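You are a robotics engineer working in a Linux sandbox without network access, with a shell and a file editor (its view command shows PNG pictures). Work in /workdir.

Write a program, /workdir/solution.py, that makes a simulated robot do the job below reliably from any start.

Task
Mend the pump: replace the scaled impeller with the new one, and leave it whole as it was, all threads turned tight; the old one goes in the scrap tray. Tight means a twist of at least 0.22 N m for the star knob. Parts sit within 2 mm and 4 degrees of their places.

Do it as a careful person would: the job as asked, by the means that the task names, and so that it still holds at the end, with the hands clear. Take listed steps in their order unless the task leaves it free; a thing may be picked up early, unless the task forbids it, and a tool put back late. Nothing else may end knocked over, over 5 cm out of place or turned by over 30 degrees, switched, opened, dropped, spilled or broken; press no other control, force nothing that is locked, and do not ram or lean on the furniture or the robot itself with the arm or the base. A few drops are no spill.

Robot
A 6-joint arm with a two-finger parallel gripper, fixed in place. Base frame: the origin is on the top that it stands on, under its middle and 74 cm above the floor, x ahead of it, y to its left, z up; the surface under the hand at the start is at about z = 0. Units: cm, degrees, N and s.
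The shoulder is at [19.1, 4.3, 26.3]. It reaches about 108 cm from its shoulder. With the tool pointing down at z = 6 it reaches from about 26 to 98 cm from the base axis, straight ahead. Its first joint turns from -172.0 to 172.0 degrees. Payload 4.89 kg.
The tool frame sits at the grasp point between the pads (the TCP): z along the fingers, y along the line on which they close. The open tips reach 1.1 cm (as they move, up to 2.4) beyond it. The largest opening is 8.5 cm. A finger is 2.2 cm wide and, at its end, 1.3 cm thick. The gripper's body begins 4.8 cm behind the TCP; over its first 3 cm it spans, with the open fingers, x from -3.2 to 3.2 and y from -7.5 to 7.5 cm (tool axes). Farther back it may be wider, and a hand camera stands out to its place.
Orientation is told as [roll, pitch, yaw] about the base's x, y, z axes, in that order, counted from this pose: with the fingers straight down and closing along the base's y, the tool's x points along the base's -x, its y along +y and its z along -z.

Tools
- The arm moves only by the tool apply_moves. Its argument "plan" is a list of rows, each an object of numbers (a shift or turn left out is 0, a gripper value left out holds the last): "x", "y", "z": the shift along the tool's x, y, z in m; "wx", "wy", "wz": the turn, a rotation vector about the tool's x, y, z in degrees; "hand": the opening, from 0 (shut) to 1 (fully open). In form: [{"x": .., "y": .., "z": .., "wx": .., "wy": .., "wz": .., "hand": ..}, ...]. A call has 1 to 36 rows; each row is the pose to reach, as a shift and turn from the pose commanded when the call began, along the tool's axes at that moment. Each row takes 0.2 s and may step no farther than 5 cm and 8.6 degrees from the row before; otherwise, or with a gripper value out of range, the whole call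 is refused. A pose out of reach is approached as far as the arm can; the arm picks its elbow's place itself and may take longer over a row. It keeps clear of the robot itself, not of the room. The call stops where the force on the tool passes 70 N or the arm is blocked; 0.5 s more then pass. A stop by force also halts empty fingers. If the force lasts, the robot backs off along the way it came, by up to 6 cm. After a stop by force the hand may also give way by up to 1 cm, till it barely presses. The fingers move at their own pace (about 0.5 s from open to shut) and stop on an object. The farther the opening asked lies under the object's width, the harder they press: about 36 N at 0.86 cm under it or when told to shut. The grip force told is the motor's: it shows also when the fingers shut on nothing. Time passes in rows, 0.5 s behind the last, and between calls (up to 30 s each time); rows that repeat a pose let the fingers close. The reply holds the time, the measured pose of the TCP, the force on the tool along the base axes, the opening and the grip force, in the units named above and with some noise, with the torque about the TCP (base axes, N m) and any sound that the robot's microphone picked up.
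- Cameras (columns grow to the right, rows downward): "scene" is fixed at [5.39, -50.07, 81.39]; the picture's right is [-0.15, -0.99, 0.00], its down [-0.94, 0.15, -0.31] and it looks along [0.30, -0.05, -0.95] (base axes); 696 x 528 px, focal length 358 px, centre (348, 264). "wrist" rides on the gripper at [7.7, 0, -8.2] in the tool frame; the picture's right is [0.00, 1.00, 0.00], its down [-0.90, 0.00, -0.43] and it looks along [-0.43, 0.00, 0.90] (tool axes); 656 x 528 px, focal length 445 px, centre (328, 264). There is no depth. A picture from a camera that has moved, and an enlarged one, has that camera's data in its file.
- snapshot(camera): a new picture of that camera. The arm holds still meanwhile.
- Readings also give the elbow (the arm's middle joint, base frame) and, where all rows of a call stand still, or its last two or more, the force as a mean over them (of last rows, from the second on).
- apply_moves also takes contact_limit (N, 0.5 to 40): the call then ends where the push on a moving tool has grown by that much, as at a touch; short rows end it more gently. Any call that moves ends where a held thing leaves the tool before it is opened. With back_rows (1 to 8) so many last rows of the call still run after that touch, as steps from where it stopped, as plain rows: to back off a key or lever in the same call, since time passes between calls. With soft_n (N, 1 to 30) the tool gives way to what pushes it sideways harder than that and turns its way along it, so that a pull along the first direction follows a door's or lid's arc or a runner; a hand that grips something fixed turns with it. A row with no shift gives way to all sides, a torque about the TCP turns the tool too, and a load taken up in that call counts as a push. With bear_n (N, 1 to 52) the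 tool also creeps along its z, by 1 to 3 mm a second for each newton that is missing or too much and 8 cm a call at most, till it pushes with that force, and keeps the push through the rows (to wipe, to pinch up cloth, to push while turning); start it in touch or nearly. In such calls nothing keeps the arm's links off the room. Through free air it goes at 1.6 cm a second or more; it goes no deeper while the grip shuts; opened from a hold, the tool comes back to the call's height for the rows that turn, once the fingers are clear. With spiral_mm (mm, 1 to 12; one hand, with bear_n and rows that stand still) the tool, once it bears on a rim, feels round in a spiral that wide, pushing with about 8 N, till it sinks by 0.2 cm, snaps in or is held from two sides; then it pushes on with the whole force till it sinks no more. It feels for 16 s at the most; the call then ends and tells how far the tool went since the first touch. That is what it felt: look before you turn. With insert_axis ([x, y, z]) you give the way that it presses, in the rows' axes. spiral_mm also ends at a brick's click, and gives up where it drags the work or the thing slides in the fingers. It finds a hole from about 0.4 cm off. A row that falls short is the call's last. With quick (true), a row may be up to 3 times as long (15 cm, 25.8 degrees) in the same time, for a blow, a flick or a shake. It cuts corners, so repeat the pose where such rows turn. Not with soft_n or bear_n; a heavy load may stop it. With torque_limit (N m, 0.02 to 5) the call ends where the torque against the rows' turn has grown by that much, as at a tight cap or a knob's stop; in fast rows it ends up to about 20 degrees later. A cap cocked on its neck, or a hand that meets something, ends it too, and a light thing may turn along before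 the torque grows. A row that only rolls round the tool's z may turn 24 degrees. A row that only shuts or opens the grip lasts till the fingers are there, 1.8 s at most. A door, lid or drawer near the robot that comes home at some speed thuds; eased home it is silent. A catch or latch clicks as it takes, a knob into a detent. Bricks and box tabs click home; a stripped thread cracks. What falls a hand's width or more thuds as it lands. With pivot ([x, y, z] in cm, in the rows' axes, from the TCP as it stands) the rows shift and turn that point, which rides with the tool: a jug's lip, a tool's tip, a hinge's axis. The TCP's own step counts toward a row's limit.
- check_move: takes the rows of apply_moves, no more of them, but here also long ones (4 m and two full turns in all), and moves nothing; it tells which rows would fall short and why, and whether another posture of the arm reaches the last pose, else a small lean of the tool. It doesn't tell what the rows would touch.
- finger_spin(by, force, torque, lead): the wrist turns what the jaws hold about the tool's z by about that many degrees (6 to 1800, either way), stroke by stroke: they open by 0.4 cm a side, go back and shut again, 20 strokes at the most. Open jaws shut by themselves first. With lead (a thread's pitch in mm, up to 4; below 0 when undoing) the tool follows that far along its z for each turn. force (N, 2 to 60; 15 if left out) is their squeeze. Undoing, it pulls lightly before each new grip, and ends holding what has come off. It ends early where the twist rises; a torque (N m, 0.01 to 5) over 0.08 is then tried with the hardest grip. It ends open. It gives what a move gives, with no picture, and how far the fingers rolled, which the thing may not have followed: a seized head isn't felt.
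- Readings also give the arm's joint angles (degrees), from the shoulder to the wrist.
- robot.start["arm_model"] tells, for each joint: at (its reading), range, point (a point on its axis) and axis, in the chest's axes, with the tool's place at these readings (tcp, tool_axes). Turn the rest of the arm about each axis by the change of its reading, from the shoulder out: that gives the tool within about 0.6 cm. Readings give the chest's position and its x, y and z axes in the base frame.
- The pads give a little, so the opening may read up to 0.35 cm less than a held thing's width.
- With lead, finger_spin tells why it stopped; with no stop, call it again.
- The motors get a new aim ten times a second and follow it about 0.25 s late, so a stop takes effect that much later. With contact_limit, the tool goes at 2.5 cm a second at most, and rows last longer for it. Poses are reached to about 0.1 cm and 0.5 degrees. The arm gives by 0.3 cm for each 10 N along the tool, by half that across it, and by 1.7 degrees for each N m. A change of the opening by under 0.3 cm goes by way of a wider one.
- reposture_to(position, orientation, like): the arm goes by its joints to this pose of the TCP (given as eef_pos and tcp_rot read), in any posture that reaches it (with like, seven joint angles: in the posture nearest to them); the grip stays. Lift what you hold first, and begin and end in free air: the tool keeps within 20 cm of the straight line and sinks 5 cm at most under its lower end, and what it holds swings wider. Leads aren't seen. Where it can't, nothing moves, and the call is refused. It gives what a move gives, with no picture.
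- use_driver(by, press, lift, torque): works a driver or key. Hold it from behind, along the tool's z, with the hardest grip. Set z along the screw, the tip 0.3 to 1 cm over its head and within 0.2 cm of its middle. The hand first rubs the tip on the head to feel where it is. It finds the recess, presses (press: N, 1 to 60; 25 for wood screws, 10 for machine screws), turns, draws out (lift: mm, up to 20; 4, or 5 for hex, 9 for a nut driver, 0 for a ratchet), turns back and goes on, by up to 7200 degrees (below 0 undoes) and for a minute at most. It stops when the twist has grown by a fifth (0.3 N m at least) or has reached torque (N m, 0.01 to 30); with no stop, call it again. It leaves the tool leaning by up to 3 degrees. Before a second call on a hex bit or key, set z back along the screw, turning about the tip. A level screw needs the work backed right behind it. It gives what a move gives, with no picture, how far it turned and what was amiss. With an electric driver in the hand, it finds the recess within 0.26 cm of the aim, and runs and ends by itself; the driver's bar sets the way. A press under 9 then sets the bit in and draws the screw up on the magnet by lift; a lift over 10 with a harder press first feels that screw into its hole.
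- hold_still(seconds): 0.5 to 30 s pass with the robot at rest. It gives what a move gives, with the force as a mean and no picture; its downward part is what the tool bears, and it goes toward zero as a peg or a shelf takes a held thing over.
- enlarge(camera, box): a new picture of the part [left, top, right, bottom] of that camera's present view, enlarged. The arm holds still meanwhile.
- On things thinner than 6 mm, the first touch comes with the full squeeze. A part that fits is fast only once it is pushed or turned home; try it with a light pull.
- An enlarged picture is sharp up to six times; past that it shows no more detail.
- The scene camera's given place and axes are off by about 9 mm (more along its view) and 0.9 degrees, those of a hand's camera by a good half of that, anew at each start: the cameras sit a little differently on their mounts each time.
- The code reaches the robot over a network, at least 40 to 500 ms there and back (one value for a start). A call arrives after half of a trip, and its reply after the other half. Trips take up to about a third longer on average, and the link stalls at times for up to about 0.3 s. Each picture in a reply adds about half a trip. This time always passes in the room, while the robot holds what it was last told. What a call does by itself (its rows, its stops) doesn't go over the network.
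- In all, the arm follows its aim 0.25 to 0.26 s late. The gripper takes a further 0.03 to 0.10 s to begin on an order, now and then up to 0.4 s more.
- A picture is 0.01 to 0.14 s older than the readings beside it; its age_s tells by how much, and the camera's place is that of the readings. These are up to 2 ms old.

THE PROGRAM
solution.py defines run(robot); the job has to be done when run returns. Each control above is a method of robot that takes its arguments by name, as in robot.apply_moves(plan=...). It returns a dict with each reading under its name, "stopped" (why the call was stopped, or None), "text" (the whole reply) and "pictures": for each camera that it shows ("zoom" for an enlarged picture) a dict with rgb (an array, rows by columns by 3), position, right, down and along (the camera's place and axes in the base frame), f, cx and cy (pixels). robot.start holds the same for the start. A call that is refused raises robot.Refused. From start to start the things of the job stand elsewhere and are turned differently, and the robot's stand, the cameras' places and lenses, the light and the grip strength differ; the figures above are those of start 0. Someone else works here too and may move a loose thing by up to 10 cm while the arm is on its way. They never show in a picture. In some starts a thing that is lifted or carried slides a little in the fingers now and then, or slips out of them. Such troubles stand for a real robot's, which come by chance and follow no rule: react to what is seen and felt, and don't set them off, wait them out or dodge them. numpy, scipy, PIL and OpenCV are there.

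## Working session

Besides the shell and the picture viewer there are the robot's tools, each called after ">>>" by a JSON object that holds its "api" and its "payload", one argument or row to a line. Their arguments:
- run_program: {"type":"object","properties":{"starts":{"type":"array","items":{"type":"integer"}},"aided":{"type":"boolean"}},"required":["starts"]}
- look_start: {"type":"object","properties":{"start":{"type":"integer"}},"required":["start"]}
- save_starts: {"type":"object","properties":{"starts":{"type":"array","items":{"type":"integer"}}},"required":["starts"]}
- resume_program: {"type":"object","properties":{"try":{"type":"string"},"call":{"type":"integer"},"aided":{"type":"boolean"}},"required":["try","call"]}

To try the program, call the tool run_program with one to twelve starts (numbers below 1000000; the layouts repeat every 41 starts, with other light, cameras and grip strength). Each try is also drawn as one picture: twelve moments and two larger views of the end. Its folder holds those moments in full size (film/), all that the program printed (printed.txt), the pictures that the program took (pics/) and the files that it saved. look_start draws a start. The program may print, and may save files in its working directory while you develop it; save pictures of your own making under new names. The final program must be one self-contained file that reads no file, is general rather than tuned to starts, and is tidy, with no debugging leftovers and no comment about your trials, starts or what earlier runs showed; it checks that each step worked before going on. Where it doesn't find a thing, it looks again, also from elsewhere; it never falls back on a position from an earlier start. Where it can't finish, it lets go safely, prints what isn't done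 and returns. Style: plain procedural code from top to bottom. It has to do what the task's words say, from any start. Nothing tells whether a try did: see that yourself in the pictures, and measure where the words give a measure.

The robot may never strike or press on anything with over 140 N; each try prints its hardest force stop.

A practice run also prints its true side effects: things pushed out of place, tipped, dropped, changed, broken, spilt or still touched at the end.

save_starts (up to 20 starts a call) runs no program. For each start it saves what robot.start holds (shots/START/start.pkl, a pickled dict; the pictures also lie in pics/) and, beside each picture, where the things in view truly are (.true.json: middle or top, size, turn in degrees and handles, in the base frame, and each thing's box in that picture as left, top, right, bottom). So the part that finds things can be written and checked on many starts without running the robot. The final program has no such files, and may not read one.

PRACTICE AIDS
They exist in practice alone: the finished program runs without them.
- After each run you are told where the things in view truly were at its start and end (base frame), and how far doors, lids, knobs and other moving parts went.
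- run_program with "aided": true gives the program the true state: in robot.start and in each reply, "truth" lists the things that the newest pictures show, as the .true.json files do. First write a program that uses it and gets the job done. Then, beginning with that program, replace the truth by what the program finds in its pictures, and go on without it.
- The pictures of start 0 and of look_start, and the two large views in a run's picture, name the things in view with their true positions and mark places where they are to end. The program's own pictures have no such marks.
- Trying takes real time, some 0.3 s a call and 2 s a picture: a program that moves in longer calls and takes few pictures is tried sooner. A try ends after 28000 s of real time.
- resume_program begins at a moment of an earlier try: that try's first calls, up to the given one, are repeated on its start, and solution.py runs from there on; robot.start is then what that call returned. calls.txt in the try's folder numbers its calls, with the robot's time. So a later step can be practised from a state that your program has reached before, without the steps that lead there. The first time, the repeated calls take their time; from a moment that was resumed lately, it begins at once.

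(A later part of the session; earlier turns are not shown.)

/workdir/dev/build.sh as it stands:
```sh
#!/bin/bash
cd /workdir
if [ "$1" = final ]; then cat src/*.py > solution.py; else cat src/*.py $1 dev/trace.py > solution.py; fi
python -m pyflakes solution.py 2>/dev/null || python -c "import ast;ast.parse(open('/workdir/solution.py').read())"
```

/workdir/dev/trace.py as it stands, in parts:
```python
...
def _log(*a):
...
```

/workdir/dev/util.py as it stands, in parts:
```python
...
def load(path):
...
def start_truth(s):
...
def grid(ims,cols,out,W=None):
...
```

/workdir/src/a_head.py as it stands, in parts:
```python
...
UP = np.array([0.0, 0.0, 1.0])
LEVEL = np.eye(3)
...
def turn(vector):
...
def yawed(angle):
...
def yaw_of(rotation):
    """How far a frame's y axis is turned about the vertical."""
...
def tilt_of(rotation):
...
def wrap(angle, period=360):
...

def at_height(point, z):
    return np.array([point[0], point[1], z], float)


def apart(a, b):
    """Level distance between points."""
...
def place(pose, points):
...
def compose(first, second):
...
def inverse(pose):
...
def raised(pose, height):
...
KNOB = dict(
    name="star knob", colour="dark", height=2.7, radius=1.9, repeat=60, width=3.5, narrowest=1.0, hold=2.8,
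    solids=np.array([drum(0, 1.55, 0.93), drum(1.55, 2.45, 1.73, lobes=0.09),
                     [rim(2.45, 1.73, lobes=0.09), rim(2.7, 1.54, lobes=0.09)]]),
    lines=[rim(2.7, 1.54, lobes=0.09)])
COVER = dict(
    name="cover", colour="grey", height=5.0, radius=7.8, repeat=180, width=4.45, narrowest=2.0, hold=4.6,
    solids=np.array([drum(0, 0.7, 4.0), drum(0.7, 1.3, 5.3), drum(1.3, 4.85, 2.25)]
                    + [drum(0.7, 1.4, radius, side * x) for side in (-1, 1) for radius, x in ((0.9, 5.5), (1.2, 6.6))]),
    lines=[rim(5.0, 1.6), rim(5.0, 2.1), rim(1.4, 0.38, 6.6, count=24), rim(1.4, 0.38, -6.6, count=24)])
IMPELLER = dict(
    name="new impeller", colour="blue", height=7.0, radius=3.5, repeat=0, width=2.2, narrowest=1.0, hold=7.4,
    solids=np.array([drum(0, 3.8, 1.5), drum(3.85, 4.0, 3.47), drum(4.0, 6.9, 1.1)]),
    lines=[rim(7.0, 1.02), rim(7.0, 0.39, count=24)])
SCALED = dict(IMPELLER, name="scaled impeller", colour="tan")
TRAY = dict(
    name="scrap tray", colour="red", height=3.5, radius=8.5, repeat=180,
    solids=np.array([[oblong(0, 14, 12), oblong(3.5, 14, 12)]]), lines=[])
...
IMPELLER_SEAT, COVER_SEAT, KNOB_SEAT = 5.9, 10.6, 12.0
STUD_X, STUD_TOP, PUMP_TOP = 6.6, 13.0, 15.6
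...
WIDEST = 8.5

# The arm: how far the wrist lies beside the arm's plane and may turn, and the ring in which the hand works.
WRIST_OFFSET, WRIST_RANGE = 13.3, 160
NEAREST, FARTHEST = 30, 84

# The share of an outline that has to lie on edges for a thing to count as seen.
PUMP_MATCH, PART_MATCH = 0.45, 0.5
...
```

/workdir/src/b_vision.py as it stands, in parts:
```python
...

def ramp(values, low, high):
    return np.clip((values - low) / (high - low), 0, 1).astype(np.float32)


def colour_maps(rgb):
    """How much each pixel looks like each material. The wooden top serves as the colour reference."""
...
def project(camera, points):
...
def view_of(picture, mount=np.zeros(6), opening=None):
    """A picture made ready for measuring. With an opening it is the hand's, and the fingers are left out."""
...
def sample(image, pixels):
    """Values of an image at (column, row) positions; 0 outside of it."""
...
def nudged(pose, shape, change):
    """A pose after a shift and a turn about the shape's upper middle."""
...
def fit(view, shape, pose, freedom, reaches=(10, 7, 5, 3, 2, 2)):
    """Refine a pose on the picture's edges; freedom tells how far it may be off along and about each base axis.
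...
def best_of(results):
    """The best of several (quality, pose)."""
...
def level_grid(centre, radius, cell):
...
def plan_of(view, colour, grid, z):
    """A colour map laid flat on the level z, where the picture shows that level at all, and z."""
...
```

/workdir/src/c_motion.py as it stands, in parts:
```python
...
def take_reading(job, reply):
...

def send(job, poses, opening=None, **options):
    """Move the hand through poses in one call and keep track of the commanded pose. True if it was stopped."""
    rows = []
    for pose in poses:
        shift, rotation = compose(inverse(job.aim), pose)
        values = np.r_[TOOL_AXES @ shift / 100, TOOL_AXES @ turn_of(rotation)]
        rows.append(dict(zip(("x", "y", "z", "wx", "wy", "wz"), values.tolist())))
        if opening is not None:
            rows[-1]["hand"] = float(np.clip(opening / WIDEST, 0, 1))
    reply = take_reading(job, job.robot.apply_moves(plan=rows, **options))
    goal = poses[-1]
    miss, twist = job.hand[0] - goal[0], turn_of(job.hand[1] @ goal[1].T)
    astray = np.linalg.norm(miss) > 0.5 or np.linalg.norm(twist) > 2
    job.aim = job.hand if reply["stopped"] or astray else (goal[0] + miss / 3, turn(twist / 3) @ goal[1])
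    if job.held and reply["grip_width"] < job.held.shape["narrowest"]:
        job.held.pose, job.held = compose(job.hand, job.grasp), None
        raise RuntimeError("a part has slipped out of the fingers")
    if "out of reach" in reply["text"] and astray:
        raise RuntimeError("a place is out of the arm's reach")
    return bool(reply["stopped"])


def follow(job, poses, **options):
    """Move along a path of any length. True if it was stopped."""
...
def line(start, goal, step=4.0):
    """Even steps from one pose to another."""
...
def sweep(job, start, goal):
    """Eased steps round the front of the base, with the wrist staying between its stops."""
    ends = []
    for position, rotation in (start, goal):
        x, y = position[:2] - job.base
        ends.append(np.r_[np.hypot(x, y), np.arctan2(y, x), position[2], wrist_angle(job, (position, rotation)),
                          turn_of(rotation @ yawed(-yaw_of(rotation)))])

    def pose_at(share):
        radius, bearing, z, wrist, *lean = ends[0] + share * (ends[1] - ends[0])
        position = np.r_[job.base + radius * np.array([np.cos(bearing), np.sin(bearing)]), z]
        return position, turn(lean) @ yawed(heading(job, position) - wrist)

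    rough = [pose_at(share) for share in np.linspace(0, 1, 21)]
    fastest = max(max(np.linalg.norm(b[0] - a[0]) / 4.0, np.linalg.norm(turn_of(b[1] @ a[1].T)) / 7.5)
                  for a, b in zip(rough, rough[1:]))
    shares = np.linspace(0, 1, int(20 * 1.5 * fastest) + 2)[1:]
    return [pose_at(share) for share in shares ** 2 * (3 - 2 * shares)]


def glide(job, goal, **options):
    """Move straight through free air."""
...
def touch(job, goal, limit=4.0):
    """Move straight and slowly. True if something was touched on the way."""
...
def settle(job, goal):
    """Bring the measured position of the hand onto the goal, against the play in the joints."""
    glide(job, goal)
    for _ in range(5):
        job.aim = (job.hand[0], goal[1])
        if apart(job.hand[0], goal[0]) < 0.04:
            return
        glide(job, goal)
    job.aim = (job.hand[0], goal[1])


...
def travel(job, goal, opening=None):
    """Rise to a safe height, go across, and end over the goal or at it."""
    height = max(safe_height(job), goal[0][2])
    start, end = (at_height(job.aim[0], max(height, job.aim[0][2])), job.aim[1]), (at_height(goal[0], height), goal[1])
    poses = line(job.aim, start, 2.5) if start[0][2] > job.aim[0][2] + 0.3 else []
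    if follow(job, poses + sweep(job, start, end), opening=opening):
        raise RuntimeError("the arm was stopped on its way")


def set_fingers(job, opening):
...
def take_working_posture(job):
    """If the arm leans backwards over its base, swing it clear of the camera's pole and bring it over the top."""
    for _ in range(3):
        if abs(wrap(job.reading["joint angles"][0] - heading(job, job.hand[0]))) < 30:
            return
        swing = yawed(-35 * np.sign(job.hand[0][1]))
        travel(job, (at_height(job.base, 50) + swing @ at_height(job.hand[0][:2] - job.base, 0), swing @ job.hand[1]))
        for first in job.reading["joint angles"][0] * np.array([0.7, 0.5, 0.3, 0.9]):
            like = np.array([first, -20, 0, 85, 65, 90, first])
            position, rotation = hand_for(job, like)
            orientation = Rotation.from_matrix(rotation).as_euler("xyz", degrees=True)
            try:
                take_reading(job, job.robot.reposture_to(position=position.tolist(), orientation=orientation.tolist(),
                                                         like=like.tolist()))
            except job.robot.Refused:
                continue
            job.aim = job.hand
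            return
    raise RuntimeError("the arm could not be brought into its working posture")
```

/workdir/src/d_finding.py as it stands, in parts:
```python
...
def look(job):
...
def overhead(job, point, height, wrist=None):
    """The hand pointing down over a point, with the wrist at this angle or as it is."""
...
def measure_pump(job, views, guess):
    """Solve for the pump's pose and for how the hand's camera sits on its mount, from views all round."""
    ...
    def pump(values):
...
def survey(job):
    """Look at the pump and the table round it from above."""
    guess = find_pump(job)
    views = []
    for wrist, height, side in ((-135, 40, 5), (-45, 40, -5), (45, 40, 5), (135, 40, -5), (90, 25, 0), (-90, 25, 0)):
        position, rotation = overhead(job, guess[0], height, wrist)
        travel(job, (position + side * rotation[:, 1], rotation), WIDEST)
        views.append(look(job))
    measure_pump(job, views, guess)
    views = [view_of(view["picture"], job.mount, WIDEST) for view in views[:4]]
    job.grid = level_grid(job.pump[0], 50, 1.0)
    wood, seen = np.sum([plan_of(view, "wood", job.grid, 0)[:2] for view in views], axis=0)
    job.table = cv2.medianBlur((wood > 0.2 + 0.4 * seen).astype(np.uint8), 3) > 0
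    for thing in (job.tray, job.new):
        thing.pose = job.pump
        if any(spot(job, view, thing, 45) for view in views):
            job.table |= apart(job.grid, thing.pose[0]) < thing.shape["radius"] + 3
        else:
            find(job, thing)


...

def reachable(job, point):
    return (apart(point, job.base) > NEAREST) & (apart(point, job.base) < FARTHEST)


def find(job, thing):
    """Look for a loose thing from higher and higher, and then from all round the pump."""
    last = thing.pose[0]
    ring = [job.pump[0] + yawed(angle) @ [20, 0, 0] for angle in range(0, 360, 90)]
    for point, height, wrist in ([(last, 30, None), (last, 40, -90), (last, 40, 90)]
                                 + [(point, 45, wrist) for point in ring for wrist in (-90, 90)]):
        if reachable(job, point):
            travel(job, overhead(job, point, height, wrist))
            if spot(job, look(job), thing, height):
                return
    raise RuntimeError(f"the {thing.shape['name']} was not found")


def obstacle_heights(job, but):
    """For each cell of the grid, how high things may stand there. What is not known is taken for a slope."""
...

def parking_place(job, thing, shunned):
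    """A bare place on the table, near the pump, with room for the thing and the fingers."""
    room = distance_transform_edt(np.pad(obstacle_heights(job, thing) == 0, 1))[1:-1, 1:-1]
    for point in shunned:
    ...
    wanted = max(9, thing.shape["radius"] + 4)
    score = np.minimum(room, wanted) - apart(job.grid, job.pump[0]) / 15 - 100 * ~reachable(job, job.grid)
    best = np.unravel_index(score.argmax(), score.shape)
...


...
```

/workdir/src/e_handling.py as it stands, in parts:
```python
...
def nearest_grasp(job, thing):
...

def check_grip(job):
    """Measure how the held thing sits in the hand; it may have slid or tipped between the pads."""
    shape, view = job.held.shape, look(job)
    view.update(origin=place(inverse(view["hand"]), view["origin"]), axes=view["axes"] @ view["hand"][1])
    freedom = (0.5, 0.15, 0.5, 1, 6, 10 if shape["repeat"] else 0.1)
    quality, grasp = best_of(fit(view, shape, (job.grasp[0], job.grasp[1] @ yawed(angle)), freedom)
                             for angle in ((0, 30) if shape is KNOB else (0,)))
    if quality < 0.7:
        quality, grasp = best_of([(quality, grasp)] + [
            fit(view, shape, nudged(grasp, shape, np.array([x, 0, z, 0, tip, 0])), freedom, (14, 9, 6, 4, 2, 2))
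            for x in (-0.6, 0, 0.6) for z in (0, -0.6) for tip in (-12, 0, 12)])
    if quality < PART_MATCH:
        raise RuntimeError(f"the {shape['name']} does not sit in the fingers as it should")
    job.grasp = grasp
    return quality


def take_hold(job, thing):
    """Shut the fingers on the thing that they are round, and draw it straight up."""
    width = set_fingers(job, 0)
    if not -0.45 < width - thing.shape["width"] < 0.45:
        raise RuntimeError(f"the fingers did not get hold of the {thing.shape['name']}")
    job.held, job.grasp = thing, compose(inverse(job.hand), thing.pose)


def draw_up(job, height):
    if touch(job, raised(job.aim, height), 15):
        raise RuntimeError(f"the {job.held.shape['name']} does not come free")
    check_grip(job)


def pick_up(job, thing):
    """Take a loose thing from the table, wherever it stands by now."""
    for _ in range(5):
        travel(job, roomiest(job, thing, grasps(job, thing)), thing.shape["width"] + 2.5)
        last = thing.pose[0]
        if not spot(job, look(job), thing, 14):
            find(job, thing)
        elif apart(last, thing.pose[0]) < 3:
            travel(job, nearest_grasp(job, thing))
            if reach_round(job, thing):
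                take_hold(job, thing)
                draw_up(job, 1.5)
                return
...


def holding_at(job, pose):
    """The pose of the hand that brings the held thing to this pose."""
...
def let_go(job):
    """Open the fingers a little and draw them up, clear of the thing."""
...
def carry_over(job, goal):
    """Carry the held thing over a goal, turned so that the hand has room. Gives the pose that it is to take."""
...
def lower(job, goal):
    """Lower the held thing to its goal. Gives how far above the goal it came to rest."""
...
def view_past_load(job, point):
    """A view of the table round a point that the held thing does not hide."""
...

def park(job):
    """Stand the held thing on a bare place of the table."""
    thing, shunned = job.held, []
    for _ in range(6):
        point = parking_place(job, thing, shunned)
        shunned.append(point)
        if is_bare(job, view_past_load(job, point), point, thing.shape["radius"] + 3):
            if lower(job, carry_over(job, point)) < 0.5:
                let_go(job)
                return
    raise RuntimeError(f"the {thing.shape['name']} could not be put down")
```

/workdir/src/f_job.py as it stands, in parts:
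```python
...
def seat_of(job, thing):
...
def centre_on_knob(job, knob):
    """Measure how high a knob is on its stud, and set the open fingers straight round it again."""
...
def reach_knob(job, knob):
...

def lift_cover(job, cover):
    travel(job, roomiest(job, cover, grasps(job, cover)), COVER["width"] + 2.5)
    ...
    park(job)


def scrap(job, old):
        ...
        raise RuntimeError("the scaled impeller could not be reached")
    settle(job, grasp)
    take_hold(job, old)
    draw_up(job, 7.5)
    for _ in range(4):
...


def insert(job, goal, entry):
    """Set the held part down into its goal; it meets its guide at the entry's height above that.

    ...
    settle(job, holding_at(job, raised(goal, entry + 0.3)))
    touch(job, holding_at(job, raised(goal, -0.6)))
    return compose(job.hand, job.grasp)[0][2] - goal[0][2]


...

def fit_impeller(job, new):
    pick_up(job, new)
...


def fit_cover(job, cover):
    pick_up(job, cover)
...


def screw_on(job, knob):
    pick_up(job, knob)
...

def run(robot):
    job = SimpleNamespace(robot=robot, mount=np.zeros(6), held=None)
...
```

```bash
cd /workdir; python - <<'E'
s=open('src/c_motion.py').read()
s=s.replace('''def send(job''','''def within_reach(job, point):
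    """The point, moved towards or away from the base as far as the downward hand needs to get there."""
    x, y = point[:2] - job.base
    nearest = 24 + 17 * ramp(np.degrees(np.arctan2(y, x)), 45, 58) * ramp(point[2], 5, 28)
    farthest = np.hypot(WRIST_OFFSET, 9 + np.sqrt(max(0, ARM_LENGTH ** 2 - (point[2] - 2) ** 2)))
    radius = np.hypot(x, y)
    return np.r_[job.base + np.array([x, y]) * np.clip(radius, nearest, farthest) / radius, point[2]]


def send(job''')
s=s.replace('''        position = np.r_[job.base + radius * np.array([np.cos(bearing), np.sin(bearing)]), z]
''','''        position = within_reach(job, np.r_[job.base + radius * np.array([np.cos(bearing), np.sin(bearing)]), z])
''')
s=s.replace('''    rough = [pose_at(share) for share in np.linspace(0, 1, 21)]''','''    rough = [pose_at(share) for share in np.linspace(0, 1, 61)]''').replace("int(20 * 1.5 * fastest)","int(60 * 1.5 * fastest)")
s=s.replace('''    start, end = (at_height(job.aim[0], max(height, job.aim[0][2])), job.aim[1]), (at_height(goal[0], height), goal[1])
    poses = line(job.aim, start, 2.5) if start[0][2] > job.aim[0][2] + 0.3 else []
    if follow(job, poses + sweep(job, start, end), opening=opening):''','''    start = (within_reach(job, at_height(job.aim[0], max(height, job.aim[0][2]))), job.aim[1])
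    rise = line(job.aim, start, 2.5) if np.linalg.norm(start[0] - job.aim[0]) > 0.3 else []
    if follow(job, rise + sweep(job, start, (at_height(goal[0], height), goal[1])), opening=opening):''')
s=s.replace('''    for _ in range(5):
        job.aim = (job.hand[0], goal[1])
        if apart(job.hand[0], goal[0]) < 0.04:
            return
        glide(job, goal)
    job.aim = (job.hand[0], goal[1])
''','''    for tolerance in (0.04, 0.05, 0.06, 0.08):
        if apart(job.hand[0], goal[0]) < tolerance:
            return
        job.aim = (job.hand[0], goal[1])
        glide(job, goal)
''')
s=s.replace("like = np.array([first, -20, 0, 85, 65, 90, first])","like = np.array([first, -5, 0, 80, 75, 90, first])")
open('src/c_motion.py','w').write(s)

s=open('src/a_head.py').read()
s=s.replace('''# The arm: how far the wrist lies beside the arm's plane and may turn, and the ring in which the hand works.
WRIST_OFFSET, WRIST_RANGE = 13.3, 160
NEAREST, FARTHEST = 30, 84
''','''# The arm: from shoulder to wrist, how far the wrist lies beside the arm's plane, and how far it may turn.
ARM_LENGTH, WRIST_OFFSET, WRIST_RANGE = 81.7, 13.3, 160
''')
s=s.replace('''def at_height(''','''def ramp(values, low, high):
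    return np.clip((values - low) / (high - low), 0, 1).astype(np.float32)


def at_height(''')
open('src/a_head.py','w').write(s)
s=open('src/b_vision.py').read()
s=s.replace('''def ramp(values, low, high):
    return np.clip((values - low) / (high - low), 0, 1).astype(np.float32)


''','')
open('src/b_vision.py','w').write(s)

s=open('src/d_finding.py').read()
s=s.replace('''def reachable(job, point):
    return (apart(point, job.base) > NEAREST) & (apart(point, job.base) < FARTHEST)
''','''def handy(job, points):
    """Whether the hand can work freely at these places of the table."""
    bearing = np.degrees(np.arctan2(points[..., 1] - job.base[1], points[..., 0] - job.base[0]))
    radius = apart(points, job.base)
    return (radius > 34 + 9 * ramp(bearing, 40, 55)) & (radius < 82) & (bearing > -92) & (bearing < 110)
''').replace("if reachable(job, point):","if point is last or handy(job, point):").replace("~reachable(job, job.grid)","~handy(job, job.grid)")
open('src/d_finding.py','w').write(s)

s=open('src/e_handling.py').read()
a=s.index('def check_grip'); b=s.index('def pick_up')
s=s[:a]+'''def check_grip(job):
    """Measure how the held thing sits in the hand; it may have slid or tipped between the pads."""
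    shape, view = job.held.shape, look(job)
    view.update(origin=place(inverse(view["hand"]), view["origin"]), axes=view["axes"] @ view["hand"][1])
    spin = 10 if shape["repeat"] else 0.1
    freedom = (0.5, 0.15, 0.5, 1, 6, spin)
    quality, grasp = best_of(fit(view, shape, (job.grasp[0], job.grasp[1] @ yawed(angle)), freedom)
                             for angle in ((0, 30) if shape is KNOB else (0,)))
    if quality < 0.62:
        quality, grasp = best_of([(quality, grasp)] + [
            fit(view, shape, nudged(job.grasp, shape, np.array([x, 0, z, 0, tip, 0])), freedom, (14, 9, 6, 4, 2, 2))
            for x in (-0.6, 0, 0.6) for z in (0, -0.7, -1.4, -2.1) for tip in (-12, 0, 12)])
    if quality < PART_MATCH:
        raise RuntimeError(f"the {shape['name']} does not sit in the fingers as it should")
    if tilt_of(grasp[1].T @ job.grasp[1]) < 1.5:
        untipped = job.grasp[1] @ yawed(yaw_of(job.grasp[1].T @ grasp[1]))
        grasp = fit(view, shape, (grasp[0], untipped), (0.5, 0.15, 0.5, 0.02, 0.02, spin), (5, 3, 2))[1]
    job.grasp = grasp
    return quality


def sits_well(job):
    return np.linalg.norm(job.grasp[0] + job.held.shape["hold"] * UP) < 0.7 and tilt_of(job.grasp[1]) < 6


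def take_hold(job, thing):
    """Shut the fingers on the thing that they are round."""
    width = set_fingers(job, 0)
    if not -0.45 < width - thing.shape["width"] < 0.45:
        raise RuntimeError(f"the fingers did not get hold of the {thing.shape['name']}")
    job.held, job.grasp = thing, compose(inverse(job.hand), thing.pose)


def draw_up(job, height):
    """Lift the held thing a little. If it sticks or slides in the fingers, it is set back."""
    thing, start = job.held, job.aim
    stuck = touch(job, raised(start, height), 15)
    check_grip(job)
    if stuck or not sits_well(job):
        touch(job, start)
        let_go(job)
        raise RuntimeError(f"the {thing.shape['name']} does not come up with the fingers")


'''+s[b:]
open('src/e_handling.py','w').write(s)

s=open('src/f_job.py').read()
s=s.replace('''def run(robot):''','''def carry_out(job, step, thing):
    for tries_left in (3, 2, 1, 0):
        try:
            return step(job, thing)
        except RuntimeError:
            if job.held or not tries_left:
                raise


def run(robot):''')
for f,t in (('unscrew','knob'),('lift_cover','cover'),('scrap','old'),('fit_impeller','job.new'),('fit_cover','cover'),('screw_on','knob')):
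    s=s.replace(f'    {f}(job, {t})\n',f'    carry_out(job, {f}, {t})\n')
s=s.replace("    settle(job, grasp)\n","    glide(job, grasp)\n").replace("draw_up(job, 7.5)","draw_up(job, 1.5)")
open('src/f_job.py','w').write(s)
E
dev/build.sh
```

```text
(no output)
```

>>> {"api": "run_program", "payload": {
  "starts": [0,7,31,27],
  "aided": true
}}

```text
start 0: the program ran to its end; ended at 994 s after 215 calls; force stops 0; side effects: none; picture: runs/014_start0/film.png
truly, at the start (base frame, cm): new impeller middle [15.7, -74.1, 3.5], turned 5.0 degrees; pump cover middle [30.5, -65.0, 13.1], turned 90.0 degrees; star knob middle [30.5, -71.6, 13.4], turned 90.0 degrees; star knob middle [30.5, -58.4, 13.4], turned 90.0 degrees; scaled impeller middle [30.5, -65.0, 9.4], turned 90.0 degrees; pump scrap top [30.6, -47.4, 0.4], turned 173.0 degrees; scrap tray middle [30.6, -47.4, 1.8], turned 173.0 degrees
truly, at the end (base frame, cm): new impeller middle [30.4, -65.0, 9.4], turned -85.0 degrees; pump cover middle [30.4, -65.0, 13.1], turned 90.0 degrees; star knob middle [30.5, -71.6, 13.4], turned -29.0 degrees; star knob middle [30.5, -58.4, 13.4], turned 35.0 degrees; scaled impeller middle [30.6, -47.4, 3.9], turned 90.0 degrees; scrap tray middle [30.6, -47.4, 1.8], turned 173.0 degrees

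start 7: the program ran to its end; ended at 519 s after 83 calls; force stops 0; side effects: pump cover is still touched; picture: runs/014_start7/film.png
truly, at the start (base frame, cm): new impeller middle [26.5, -77.9, 3.5], turned 17.0 degrees; pump cover middle [30.3, -65.0, 13.1], turned 90.0 degrees; star knob middle [30.3, -71.6, 13.4], turned 90.0 degrees; star knob middle [30.3, -58.4, 13.4], turned 90.0 degrees; scaled impeller middle [30.3, -65.0, 9.4], turned 90.0 degrees; pump scrap top [25.4, -44.3, 0.4], turned 95.0 degrees
truly, at the end (base frame, cm): new impeller middle [26.5, -77.9, 3.5], turned 17.0 degrees; pump cover middle [30.4, -65.0, 16.1], turned 90.0 degrees; star knob middle [8.3, -42.0, 1.4], turned 75.0 degrees; star knob middle [37.2, -30.9, 1.4], turned 120.0 degrees; pump scrap top [25.4, -44.3, 0.4], turned 95.0 degrees; scrap tray middle [25.4, -44.3, 1.8], turned 95.0 degrees; leaflet middle [2.1, -73.3, 13.3], turned 100.0 degrees
64, in park
    point = parking_place(job, thing, shunned)
  File "solution.py", line 1057, in g
    r = f(*a, **k)
  File "solution.py", line 710, in parking_place
    raise RuntimeError(f"there is no room to put the {thing.shape['name']} down")
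RuntimeError: there is no room to put the cover down

start 31: the program ran to its end; ended at 494 s after 77 calls; force stops 0; side effects: pump cover is still touched; picture: runs/014_start31/film.png
truly, at the start (base frame, cm): new impeller middle [76.3, 13.1, 3.5], turned -48.0 degrees; pump cover middle [55.0, 30.5, 13.1], turned 180.0 degrees; star knob middle [61.6, 30.5, 13.3], turned 180.0 degrees; star knob middle [48.4, 30.5, 13.3], turned 180.0 degrees; pump scrap top [37.1, 34.4, 0.4], turned -168.0 degrees; scrap tray middle [37.1, 34.4, 1.8], turned -168.0 degrees; leaflet middle [43.3, 3.0, 13.3], turned 177.0 degrees
truly, at the end (base frame, cm): new impeller middle [76.3, 13.1, 3.5], turned -48.0 degrees; pump cover middle [55.0, 30.4, 16.1], turned -180.0 degrees; star knob middle [83.1, 24.6, 1.4], turned -44.0 degrees; star knob middle [73.0, 30.6, 1.4], turned -165.0 degrees; pump scrap top [37.1, 34.4, 0.4], turned -168.0 degrees; scrap tray middle [37.1, 34.4, 1.8], turned -168.0 degrees; leaflet middle [43.3, 3.0, 13.3], turned 177.0 degrees
64, in park
    point = parking_place(job, thing, shunned)
  File "solution.py", line 1057, in g
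    r = f(*a, **k)
  File "solution.py", line 710, in parking_place
    raise RuntimeError(f"there is no room to put the {thing.shape['name']} down")
RuntimeError: there is no room to put the cover down

start 27: the program ran to its end; ended at 670 s after 152 calls; force stops 0; side effects: pump cover is still touched; picture: runs/014_start27/film.png
truly, at the start (base frame, cm): new impeller middle [23.3, -83.0, 3.5], turned 93.0 degrees; pump cover middle [30.5, -65.0, 13.1], turned 90.0 degrees; star knob middle [30.5, -71.6, 13.4], turned 90.0 degrees; star knob middle [30.5, -58.4, 13.4], turned 90.0 degrees; scaled impeller middle [30.5, -65.0, 9.4], turned 90.0 degrees; pump scrap top [26.2, -45.7, 0.4], turned 127.0 degrees; leaflet middle [-6.7, -77.4, 13.3], turned 93.0 degrees
truly, at the end (base frame, cm): pump cover middle [30.5, -64.9, 13.9], turned 90.0 degrees; star knob middle [12.4, -64.9, 1.4], turned 180.0 degrees; star knob middle [12.4, -75.9, 1.4], turned 75.0 degrees; scaled impeller middle [26.3, -45.4, 3.9], turned 90.0 degrees; scrap tray middle [26.2, -45.7, 1.8], turned 127.0 degrees; leaflet middle [-6.7, -77.4, 13.3], turned 93.0 degrees
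^^^^
  File "solution.py", line 998, in carry_out
    return step(job, thing)
  File "solution.py", line 1057, in g
    r = f(*a, **k)
  File "solution.py", line 977, in fit_cover
    raise RuntimeError("the cover does not go down on its studs")
RuntimeError: the cover does not go down on its studs
```

```bash
cd /workdir; dev/L 014_start27 fit_impeller 200 | grep -A14 ">insert" | grep -v "TRUE new"; dev/L 014_start27 fit_cover 200 | grep -A40 ">insert" | head -24; echo; dev/L 014_start0 fit_cover 400 | grep "<insert\|STOP\|finge\|^!\|<settle\|<centre" | cut -c1-200
```

```text
>insert (30.45 -64.92 5.90 y-30.0 t0.0,-0.0) 5.60
#117 15  t617 [30.58 -64.8 25.01] [0.1 -0.3 -90.2] F [0.2 0.0 -1.1] Tz 0.04 w 2.17 j7 9.8 
<check_grip -> 0.87 grasp=(-0.02 -0.02 -7.44 y60.0 t0.1,0.2) part=(30.57 -64.82 17.57 y-30.2 t0.1,0.2)
#119 11 {'cl': 4.0} t621 [30.45 -64.97 19.82] [0.1 -0.3 -90.2] F [0.7 0.2 -2.0] Tz -0.02 w 2.17 j7 9.7 
<check_grip -> 0.93 grasp=(-0.07 -0.02 -7.38 y60.0 t0.1,0.2) part=(30.44 -64.93 12.44 y-30.2 t0.1,0.2)
#121 2 {'cl': 4.0} t622 [30.43 -65.09 19.19] [0.0 -0.3 -90.2] F [-0.4 -0.3 -1.7] Tz 0.02 w 2.17 j7 9.6 
<check_grip -> 0.93 grasp=(-0.08 -0.03 -7.38 y60.0 t0.1,0.2) part=(30.40 -65.05 11.81 y-30.2 t0.2,0.2)
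#123 1  t624 [30.4 -64.99 19.19] [0.1 -0.3 -90.2] F [-0.2 -0.1 -1.4] Tz -0.02 w 2.17 j7 9.6 
#124 1  t625 [30.51 -64.96 19.23] [0.0 -0.3 -90.2] F [0.5 0.6 -1.5] Tz -0.01 w 2.17 j7 9.7 
#125 1  t626 [30.43 -65.0 19.2] [0.1 -0.3 -90.2] F [-0.2 0.9 -0.8] Tz -0.01 w 2.17 j7 9.6 
--
>insert (30.45 -64.92 10.60 y90.0 t0.0,0.0) 1.70
#141 20  t656 [30.01 -64.79 22.09] [0.2 0.1 -0.7] F [0.9 0.4 -1.8] Tz 0.01 w 4.4 j7 -80.1 
TRUE pump cover [30.0 -64.8] y90.0 t0 z17.4
#142 1  t657 [30.37 -64.92 22.12] [0.2 0.1 -0.3] F [0.6 -0.1 -1.1] Tz -0.04 w 4.4 j7 -80.3 
TRUE pump cover [30.4 -64.9] y90.0 t0 z17.4
TRUE pump cover [30.4 -64.9] y90.0 t0 z17.5
<check_grip -> 0.61 grasp=(-0.01 -0.02 -4.64 y90.2 t0.1,0.2) part=(30.35 -64.92 17.48 y89.9 t0.2,-0.0)
#144 9 {'cl': 4.0} t662 [30.48 -64.88 17.9] [0.2 0.1 -0.3] F [-0.5 0.6 -1.6] Tz 0.0 w 4.4 j7 -80.2 
TRUE pump cover [30.5 -64.9] y90.0 t0 z13.2
<check_grip -> 0.67 grasp=(-0.01 -0.02 -4.64 y90.2 t0.1,0.2) part=(30.46 -64.88 13.26 y89.9 t0.2,-0.0)
#146 2 {'cl': 4.0} t664 [30.49 -64.92 17.25] [0.4 -0.3 -0.3] F [-0.5 -0.9 -1.7] Tz -0.02 w 4.4 j7 -80.3 
TRUE pump cover [30.5 -64.9] y90.0 t0 z12.5
<check_grip -> 0.64 grasp=(-0.01 -0.02 -4.64 y90.2 t0.1,0.2) part=(30.50 -64.91 12.61 y89.9 t-0.2,-0.2)
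#148 1  t666 [30.51 -64.89 17.17] [0.4 -0.4 -0.3] F [0.7 0.5 -1.3] Tz 0.01 w 4.4 j7 -80.4 
TRUE pump cover [30.5 -64.9] y90.0 t0 z12.4
>insert (30.45 -64.92 10.60 y90.0 t0.0,0.0) 1.70
#141 20  t656 [30.01 -64.79 22.09] [0.2 0.1 -0.7] F [0.9 0.4 -1.8] Tz 0.01 w 4.4 j7 -80.1 
TRUE pump cover [30.0 -64.8] y90.0 t0 z17.4
#142 1  t657 [30.37 -64.92 22.12] [0.2 0.1 -0.3] F [0.6 -0.1 -1.1] Tz -0.04 w 4.4 j7 -80.3 
TRUE pump cover [30.4 -64.9] y90.0 t0 z17.4
TRUE pump cover [30.4 -64.9] y90.0 t0 z17.5
<check_grip -> 0.61 grasp=(-0.01 -0.02 -4.64 y90.2 t0.1,0.2) part=(30.35 -64.92 17.48 y89.9 t0.2,-0.0)
#144 9 {'cl': 4.0} t662 [30.48 -64.88 17.9] [0.2 0.1 -0.3] F [-0.5 0.6 -1.6] Tz 0.0 w 4.4 j7 -80.2 
TRUE pump cover [30.5 -64.9] y90.0 t0 z13.2
<check_grip -> 0.67 grasp=(-0.01 -0.02 -4.64 y90.2 t0.1,0.2) part=(30.46 -64.88 13.26 y89.9 t0.2,-0.0)
#146 2 {'cl': 4.0} t664 [30.49 -64.92 17.25] [0.4 -0.3 -0.3] F [-0.5 -0.9 -1.7] Tz -0.02 w 4.4 j7 -80.3 
TRUE pump cover [30.5 -64.9] y90.0 t0 z12.5
<check_grip -> 0.64 grasp=(-0.01 -0.02 -4.64 y90.2 t0.1,0.2) part=(30.50 -64.91 12.61 y89.9 t-0.2,-0.2)
#148 1  t666 [30.51 -64.89 17.17] [0.4 -0.4 -0.3] F [0.7 0.5 -1.3] Tz 0.01 w 4.4 j7 -80.4 
TRUE pump cover [30.5 -64.9] y90.0 t0 z12.4
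#149 1  t666 [30.4 -64.92 17.25] [0.4 -0.4 -0.3] F [-1.1 0.0 -1.3] Tz 0.0 w 4.4 j7 -80.4 
TRUE pump cover [30.4 -64.9] y90.0 t0 z12.5
#150 1  t667 [30.46 -65.02 17.32] [0.4 -0.4 -0.3] F [0.3 -0.5 -0.3] Tz 0.01 w 4.4 j7 -80.4 
TRUE pump cover [30.5 -65.0] y90.0 t0 z12.6
#151 1  t668 [30.43 -64.9 17.22] [0.4 -0.4 -0.3] F [0.0 0.3 -1.4] Tz 0.01 w 4.4 j7 -80.4 
<settle (30.46 -64.92 17.24 y-0.2 t-0.1,-0.2) -> None hand=(30.43 -64.90 17.22 y-0.3 t-0.4,-0.4)
#152 6 {'cl': 4.0} t670 [30.54 -64.9 16.03] [0.1 0.2 -0.3] F [-1.8 -1.8 0.0] Tz -0.05 w 4.4 j7 -80.1 STOP 5: touch
TRUE pump cover [30.5 -64.9] y90.0 t0 z11.3
<insert -> 0.79 

<settle (30.41 -64.94 17.14 y-0.3 t-0.2,-0.0) -> None hand=(30.38 -64.94 17.14 y-0.5 t0.1,-0.2)
#147 6 {'cl': 4.0} t588 [30.38 -64.94 15.15] [0.1 0.1 -0.5] F [0.4 0.2 1.8] Tz 0.0 w 4.39 j7 -80.0 STOP 6: touch
<insert -> 0.01 
<settle (30.46 -71.45 16.01 y-91.4 t1.0,1.3) -> None hand=(30.43 -71.41 16.06 y-91.1 t0.7,1.0)
#171 3 {'cl': 4.0} t622 [30.5 -71.51 15.26] [-1.1 -1.5 -91.5] F [0.3 0.3 -0.3] Tz -0.05 w 3.47 j7 10.6 STOP 3: touch
<insert -> -0.05 
#172 finge 0 {'by': 1800 'force': 30 'lead': 1.0 'torque': 0.3} t690 [30.47 -71.54 15.0] [1.4 0.6 127.1] F [0.1 0.4 0.3] Tz -0.01 w 5.17 j7 151.9 fingers rolled: 1040.0 |
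<centre_on_knob star knob -> None pose=(30.46 -71.53 12.29 y-23.0 t0.0,-0.0)
#175 finge 0 {'by': 1800 'force': 30 'lead': 1.0 'torque': 0.3} t754 [30.47 -71.62 15.04] [0.0 -0.3 126.6] F [-1.2 0.0 -0.1] Tz 0.01 w 5.17 j7 152.1 fingers rolled: 900.0
<centre_on_knob star knob -> None pose=(30.45 -71.54 12.02 y-23.4 t0.0,-0.0)
#178 finge 0 {'by': 1800 'force': 30 'lead': 1.0 'torque': 0.3} t790 [30.46 -71.61 14.87] [-0.1 -0.4 -58.5] F [-0.6 -0.2 0.1] Tz 0.0 w 5.17 j7 -22.8 fingers rolled: 234.0
<centre_on_knob star knob -> None pose=(30.44 -71.57 11.95 y-28.6 t0.0,-0.0)
<settle (30.45 -58.25 16.01 y-90.0 t-0.3,0.1) -> None hand=(30.47 -58.27 16.03 y-90.3 t-0.4,0.4)
#202 3 {'cl': 4.0} t822 [30.45 -58.29 15.28] [0.2 -0.4 -90.3] F [0.5 0.3 1.3] Tz -0.03 w 3.47 j7 10.8 STOP 3: touch
<insert -> -0.03 
#203 finge 0 {'by': 1800 'force': 30 'lead': 1.0 'torque': 0.3} t887 [30.5 -58.41 15.03] [-0.1 0.0 129.7] F [0.6 0.3 0.1] Tz 0.01 w 5.1 j7 150.9 fingers rolled: 1040.0 | 
<centre_on_knob star knob -> None pose=(30.47 -58.32 12.26 y39.8 t0.0,0.0)
#206 finge 0 {'by': 1800 'force': 30 'lead': 1.0 'torque': 0.3} t952 [30.45 -58.37 14.91] [0.2 -0.3 129.0] F [-0.2 -0.6 -0.3] Tz -0.02 w 5.17 j7 151.6 fingers rolled: 900
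<centre_on_knob star knob -> None pose=(30.46 -58.32 12.03 y38.6 t0.0,0.0)
#209 finge 0 {'by': 1800 'force': 30 'lead': 1.0 'torque': 0.3} t987 [30.48 -58.39 14.71] [0.0 0.6 -54.8] F [0.6 -0.9 0.6] Tz -0.01 w 5.17 j7 -24.6 fingers rolled: 234.0 
<centre_on_knob star knob -> None pose=(30.46 -58.39 11.97 y34.6 t0.0,0.0)
```

View /workdir/runs/014_start0/film.png

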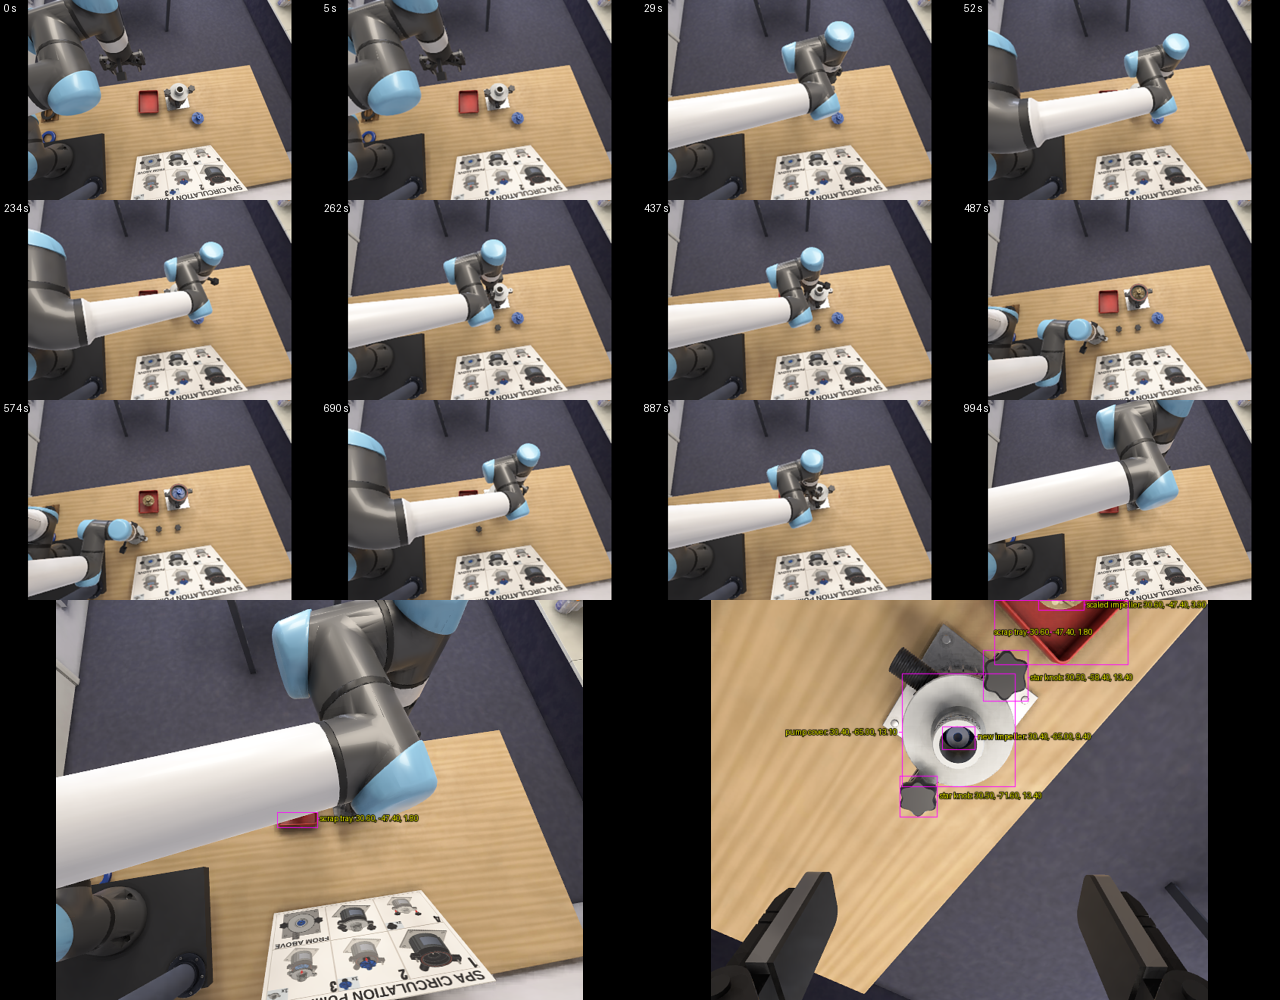

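```bash
cd /workdir; cat > dev/t6.py <<'E'
from lib import *
ims=[]
for run in sys.argv[1:]:
    s=int(run.split('start')[1]); T={t['name']:t for t in start_truth(s)}
    c=T['pump cover']['centre']; y=T['pump cover']['yaw']
    fs=sorted(glob.glob(f'/workdir/runs/{run}/pics/*_wrist.png'))[1:]
    pics=[load(f) for f in fs[:6]]
    job=SimpleNamespace(mount=np.zeros(6),base=np.array([6,0.]),things=[]); measure_pump(job,[view_of(p,np.zeros(6),8.5) for p in pics],(np.array([*c[:2],10.6]),yawed(y)))
    views=[view_of(p,job.mount,8.5) for p in pics[:4]]
    job.grid=level_grid(job.pump[0],50,1.0)
    wood,seen=np.sum([plan_of(view,"wood",job.grid,0)[:2] for view in views],axis=0)
    job.table=cv2.medianBlur((wood>0.2+0.4*seen).astype(np.uint8),3)>0
    im=np.zeros((101,101,3)); n=0
    for v in views:
        px=project(v,job.grid); sn=sample(v['clear'],px); im+=sample(v['smooth'],px)*sn[...,None]; n=n+sn
    im=(im/np.maximum(n,.01)[...,None]).clip(0,255).astype(np.uint8)
    m=np.dstack([job.table*255,job.table*255,handy(job,job.grid)*255]).astype(np.uint8)
    ims+=[cv2.resize(x[::-1],(404,404),interpolation=cv2.INTER_NEAREST) for x in (im,m)]
grid(ims,4,'/workdir/dev/a.png')
E
cd dev; python t6.py 014_start7 014_start31 014_start0 010_start33
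```

```text
(no output)
```

View /workdir/dev/a.png

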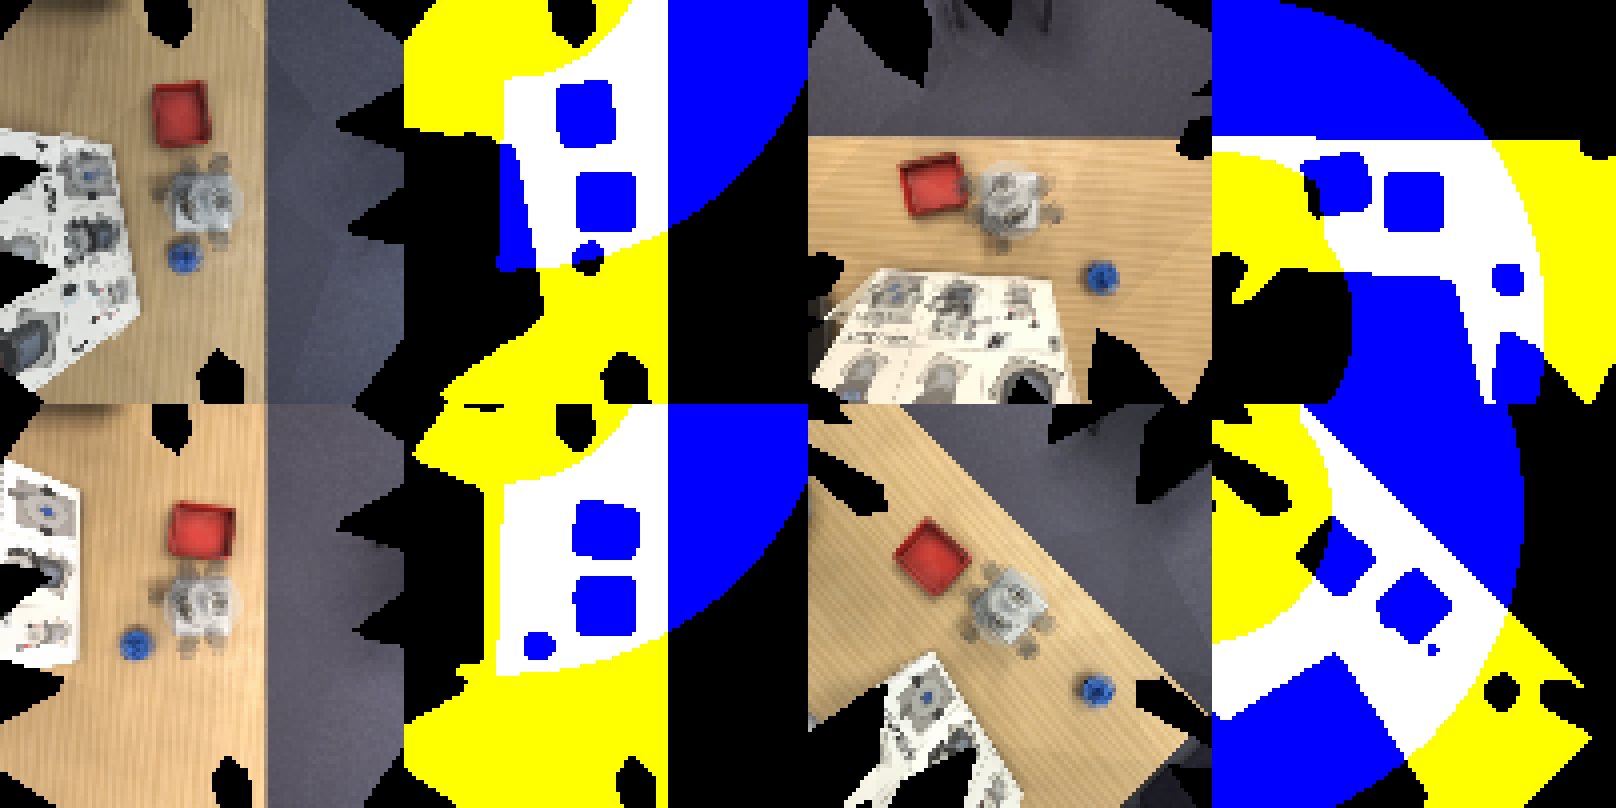

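```bash
cd /workdir; python - <<'E'
s=open('src/d_finding.py').read()
s=s.replace('''    job.table = cv2.medianBlur((wood > 0.2 + 0.4 * seen).astype(np.uint8), 3) > 0
''','''    nearest_seen = tuple(distance_transform_edt(seen < 0.5, return_distances=False, return_indices=True))
    job.table = cv2.medianBlur((wood > 0.45 * seen)[nearest_seen].astype(np.uint8), 3) > 0
''')
s=s.replace("(radius < 82)","(radius < 85)")
a=s.index('def parking_place')
s=s[:a]+'''def parking_place(job, thing):
    """A bare place on the table, near the pump, with room for the thing and the hand. The cover has first choice."""
    heights = obstacle_heights(job, thing)
    if thing is not job.cover and job.cover.fitted:
        heights[apart(job.grid, parking_place(job, job.cover)) < COVER["radius"]] = COVER["height"]
    room = np.minimum(distance_transform_edt(np.pad(heights == 0, 1))[1:-1, 1:-1],
                      distance_transform_edt(heights < PUMP_TOP) - 1.5)
    needed = max(4.5, thing.shape["radius"])
    score = np.minimum(room, needed + 3.5) - apart(job.grid, job.pump[0]) / 20 - 100 * ~handy(job, job.grid)
    best = np.unravel_index(score.argmax(), score.shape)
    if room[best] < needed:
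        raise RuntimeError(f"there is no room to put the {thing.shape['name']} down")
    return job.grid[best]


def is_bare(job, view, point, radius):
    """Whether the view shows nothing but table round this point. What else it shows there is noted."""
    wood, seen, _ = plan_of(view, "wood", job.grid, 0)
    taken = cv2.medianBlur((seen - wood > 0.5).astype(np.uint8), 3) > 0
    job.table &= ~(taken & (apart(job.grid, point) < radius + 2))
    return not taken[apart(job.grid, point) < radius].any()
'''
open('src/d_finding.py','w').write(s)
s=open('src/e_handling.py').read()
a=s.index('def park(job)')
s=s[:a]+'''def park(job):
    """Stand the held thing on a bare place of the table."""
    thing = job.held
    for _ in range(6):
        point = parking_place(job, thing)
        if is_bare(job, view_past_load(job, point), point, max(3.5, thing.shape["radius"] - 1)):
            if lower(job, carry_over(job, point)) < 0.5:
                let_go(job)
                return
            job.table &= apart(job.grid, point) > 3
    raise RuntimeError(f"the {thing.shape['name']} could not be put down")
'''
open('src/e_handling.py','w').write(s)
s=open('src/f_job.py').read()
s=s.replace('''    touch(job, holding_at(job, raised(goal, -0.6)))
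    return compose(job.hand, job.grasp)[0][2] - goal[0][2]
''','''    for push in (4, 12):
        touch(job, raised(job.aim, -height_over(job, goal) - 0.8), push)
        if height_over(job, goal) < 0.2:
            return height_over(job, goal)
    send(job, [job.aim] * 3, bear_n=10, spiral_mm=4)
    job.aim = job.hand
    return height_over(job, goal)
''')
s=s.replace('''def insert(job''','''def height_over(job, goal):
    return compose(job.hand, job.grasp)[0][2] - goal[0][2]


def insert(job''')
a=s.index('def run(robot)')
s=s[:a]+'''def new_job(robot):
    job = SimpleNamespace(robot=robot, mount=np.zeros(6), held=None, things=[])
    take_reading(job, robot.start)
    job.aim = job.hand
    job.base = np.array(robot.start["chest position"][:2]) + robot.start["arm_model"]["point"][0][:2]
    job.knobs = [SimpleNamespace(shape=KNOB, seat=(np.array([x, 0, KNOB_SEAT]), LEVEL), floor=0, fitted=True) for x in (-STUD_X, STUD_X)]
    job.cover = SimpleNamespace(shape=COVER, seat=(COVER_SEAT * UP, LEVEL), floor=0, fitted=True)
    job.old = SimpleNamespace(shape=SCALED, seat=(IMPELLER_SEAT * UP, LEVEL), floor=0, fitted=True)
    job.new = SimpleNamespace(shape=IMPELLER, seat=(IMPELLER_SEAT * UP, LEVEL), floor=0, fitted=False)
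    job.tray = SimpleNamespace(shape=TRAY, floor=0, fitted=False)
    return job


def prepare(job):
    take_working_posture(job)
    survey(job)
    for thing in job.knobs + [job.cover, job.old]:
        thing.pose = seat_of(job, thing)
    job.things = job.knobs + [job.cover, job.old, job.new, job.tray]


def run(robot):
    job = new_job(robot)
    prepare(job)
    for knob in job.knobs:
        carry_out(job, unscrew, knob)
    carry_out(job, lift_cover, job.cover)
    job.cover.fitted = False
    carry_out(job, scrap, job.old)
    carry_out(job, fit_impeller, job.new)
    carry_out(job, fit_cover, job.cover)
    for knob in job.knobs:
        carry_out(job, screw_on, knob)
    travel(job, overhead(job, job.pump[0], 35), WIDEST)
    look(job)
'''
open('src/f_job.py','w').write(s)
E
cat > dev/x3.py <<'E'

def run(robot):
    job = new_job(robot); prepare(job)
    if np.linalg.norm(np.array(robot.start['eef_pos']) - [39, 26, 34]) < 2:
        def twist(deg, n, step=1.0):
            out = []; y0 = yaw_of(job.hand[1])
            for i in range(n):
                send(job, [(job.aim[0], yawed(deg) @ job.aim[1])] * 3)
                out.append((round(wrap(yaw_of(job.hand[1]) - y0), 1), job.reading['torque'][2]))
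            _log('TWIST', out)
        knob = job.knobs[0]
        reach_knob(job, knob); set_fingers(job, 0); twist(1.5, 20)
        set_fingers(job, 5.3); spin(job, -90); centre_on_knob(job, knob); spin(job, 1800, torque=0.3); centre_on_knob(job, knob)
        glide(job, nearest_grasp(job, knob)); set_fingers(job, 0); twist(1.5, 20)
        set_fingers(job, 5.3); spin(job, 1800, torque=0.3); centre_on_knob(job, knob)
        glide(job, nearest_grasp(job, knob)); set_fingers(job, 0); twist(-2, 40); set_fingers(job, 5.3)
        return
    job.cover.fitted = False
    for i in range(7):
        try:
            pick_up(job, job.new)
            travel(job, overhead(job, job.pump[0], 25)); check_grip(job)
            park(job)
        except RuntimeError as e:
            _log('EVENT', e)
            if job.held: park(job)
            else:
                travel(job, overhead(job, job.hand[0], 30)); look(job)
                if 'not found' in str(e): return
E
dev/build.sh dev/x3.py
```

```text
(no output)
```

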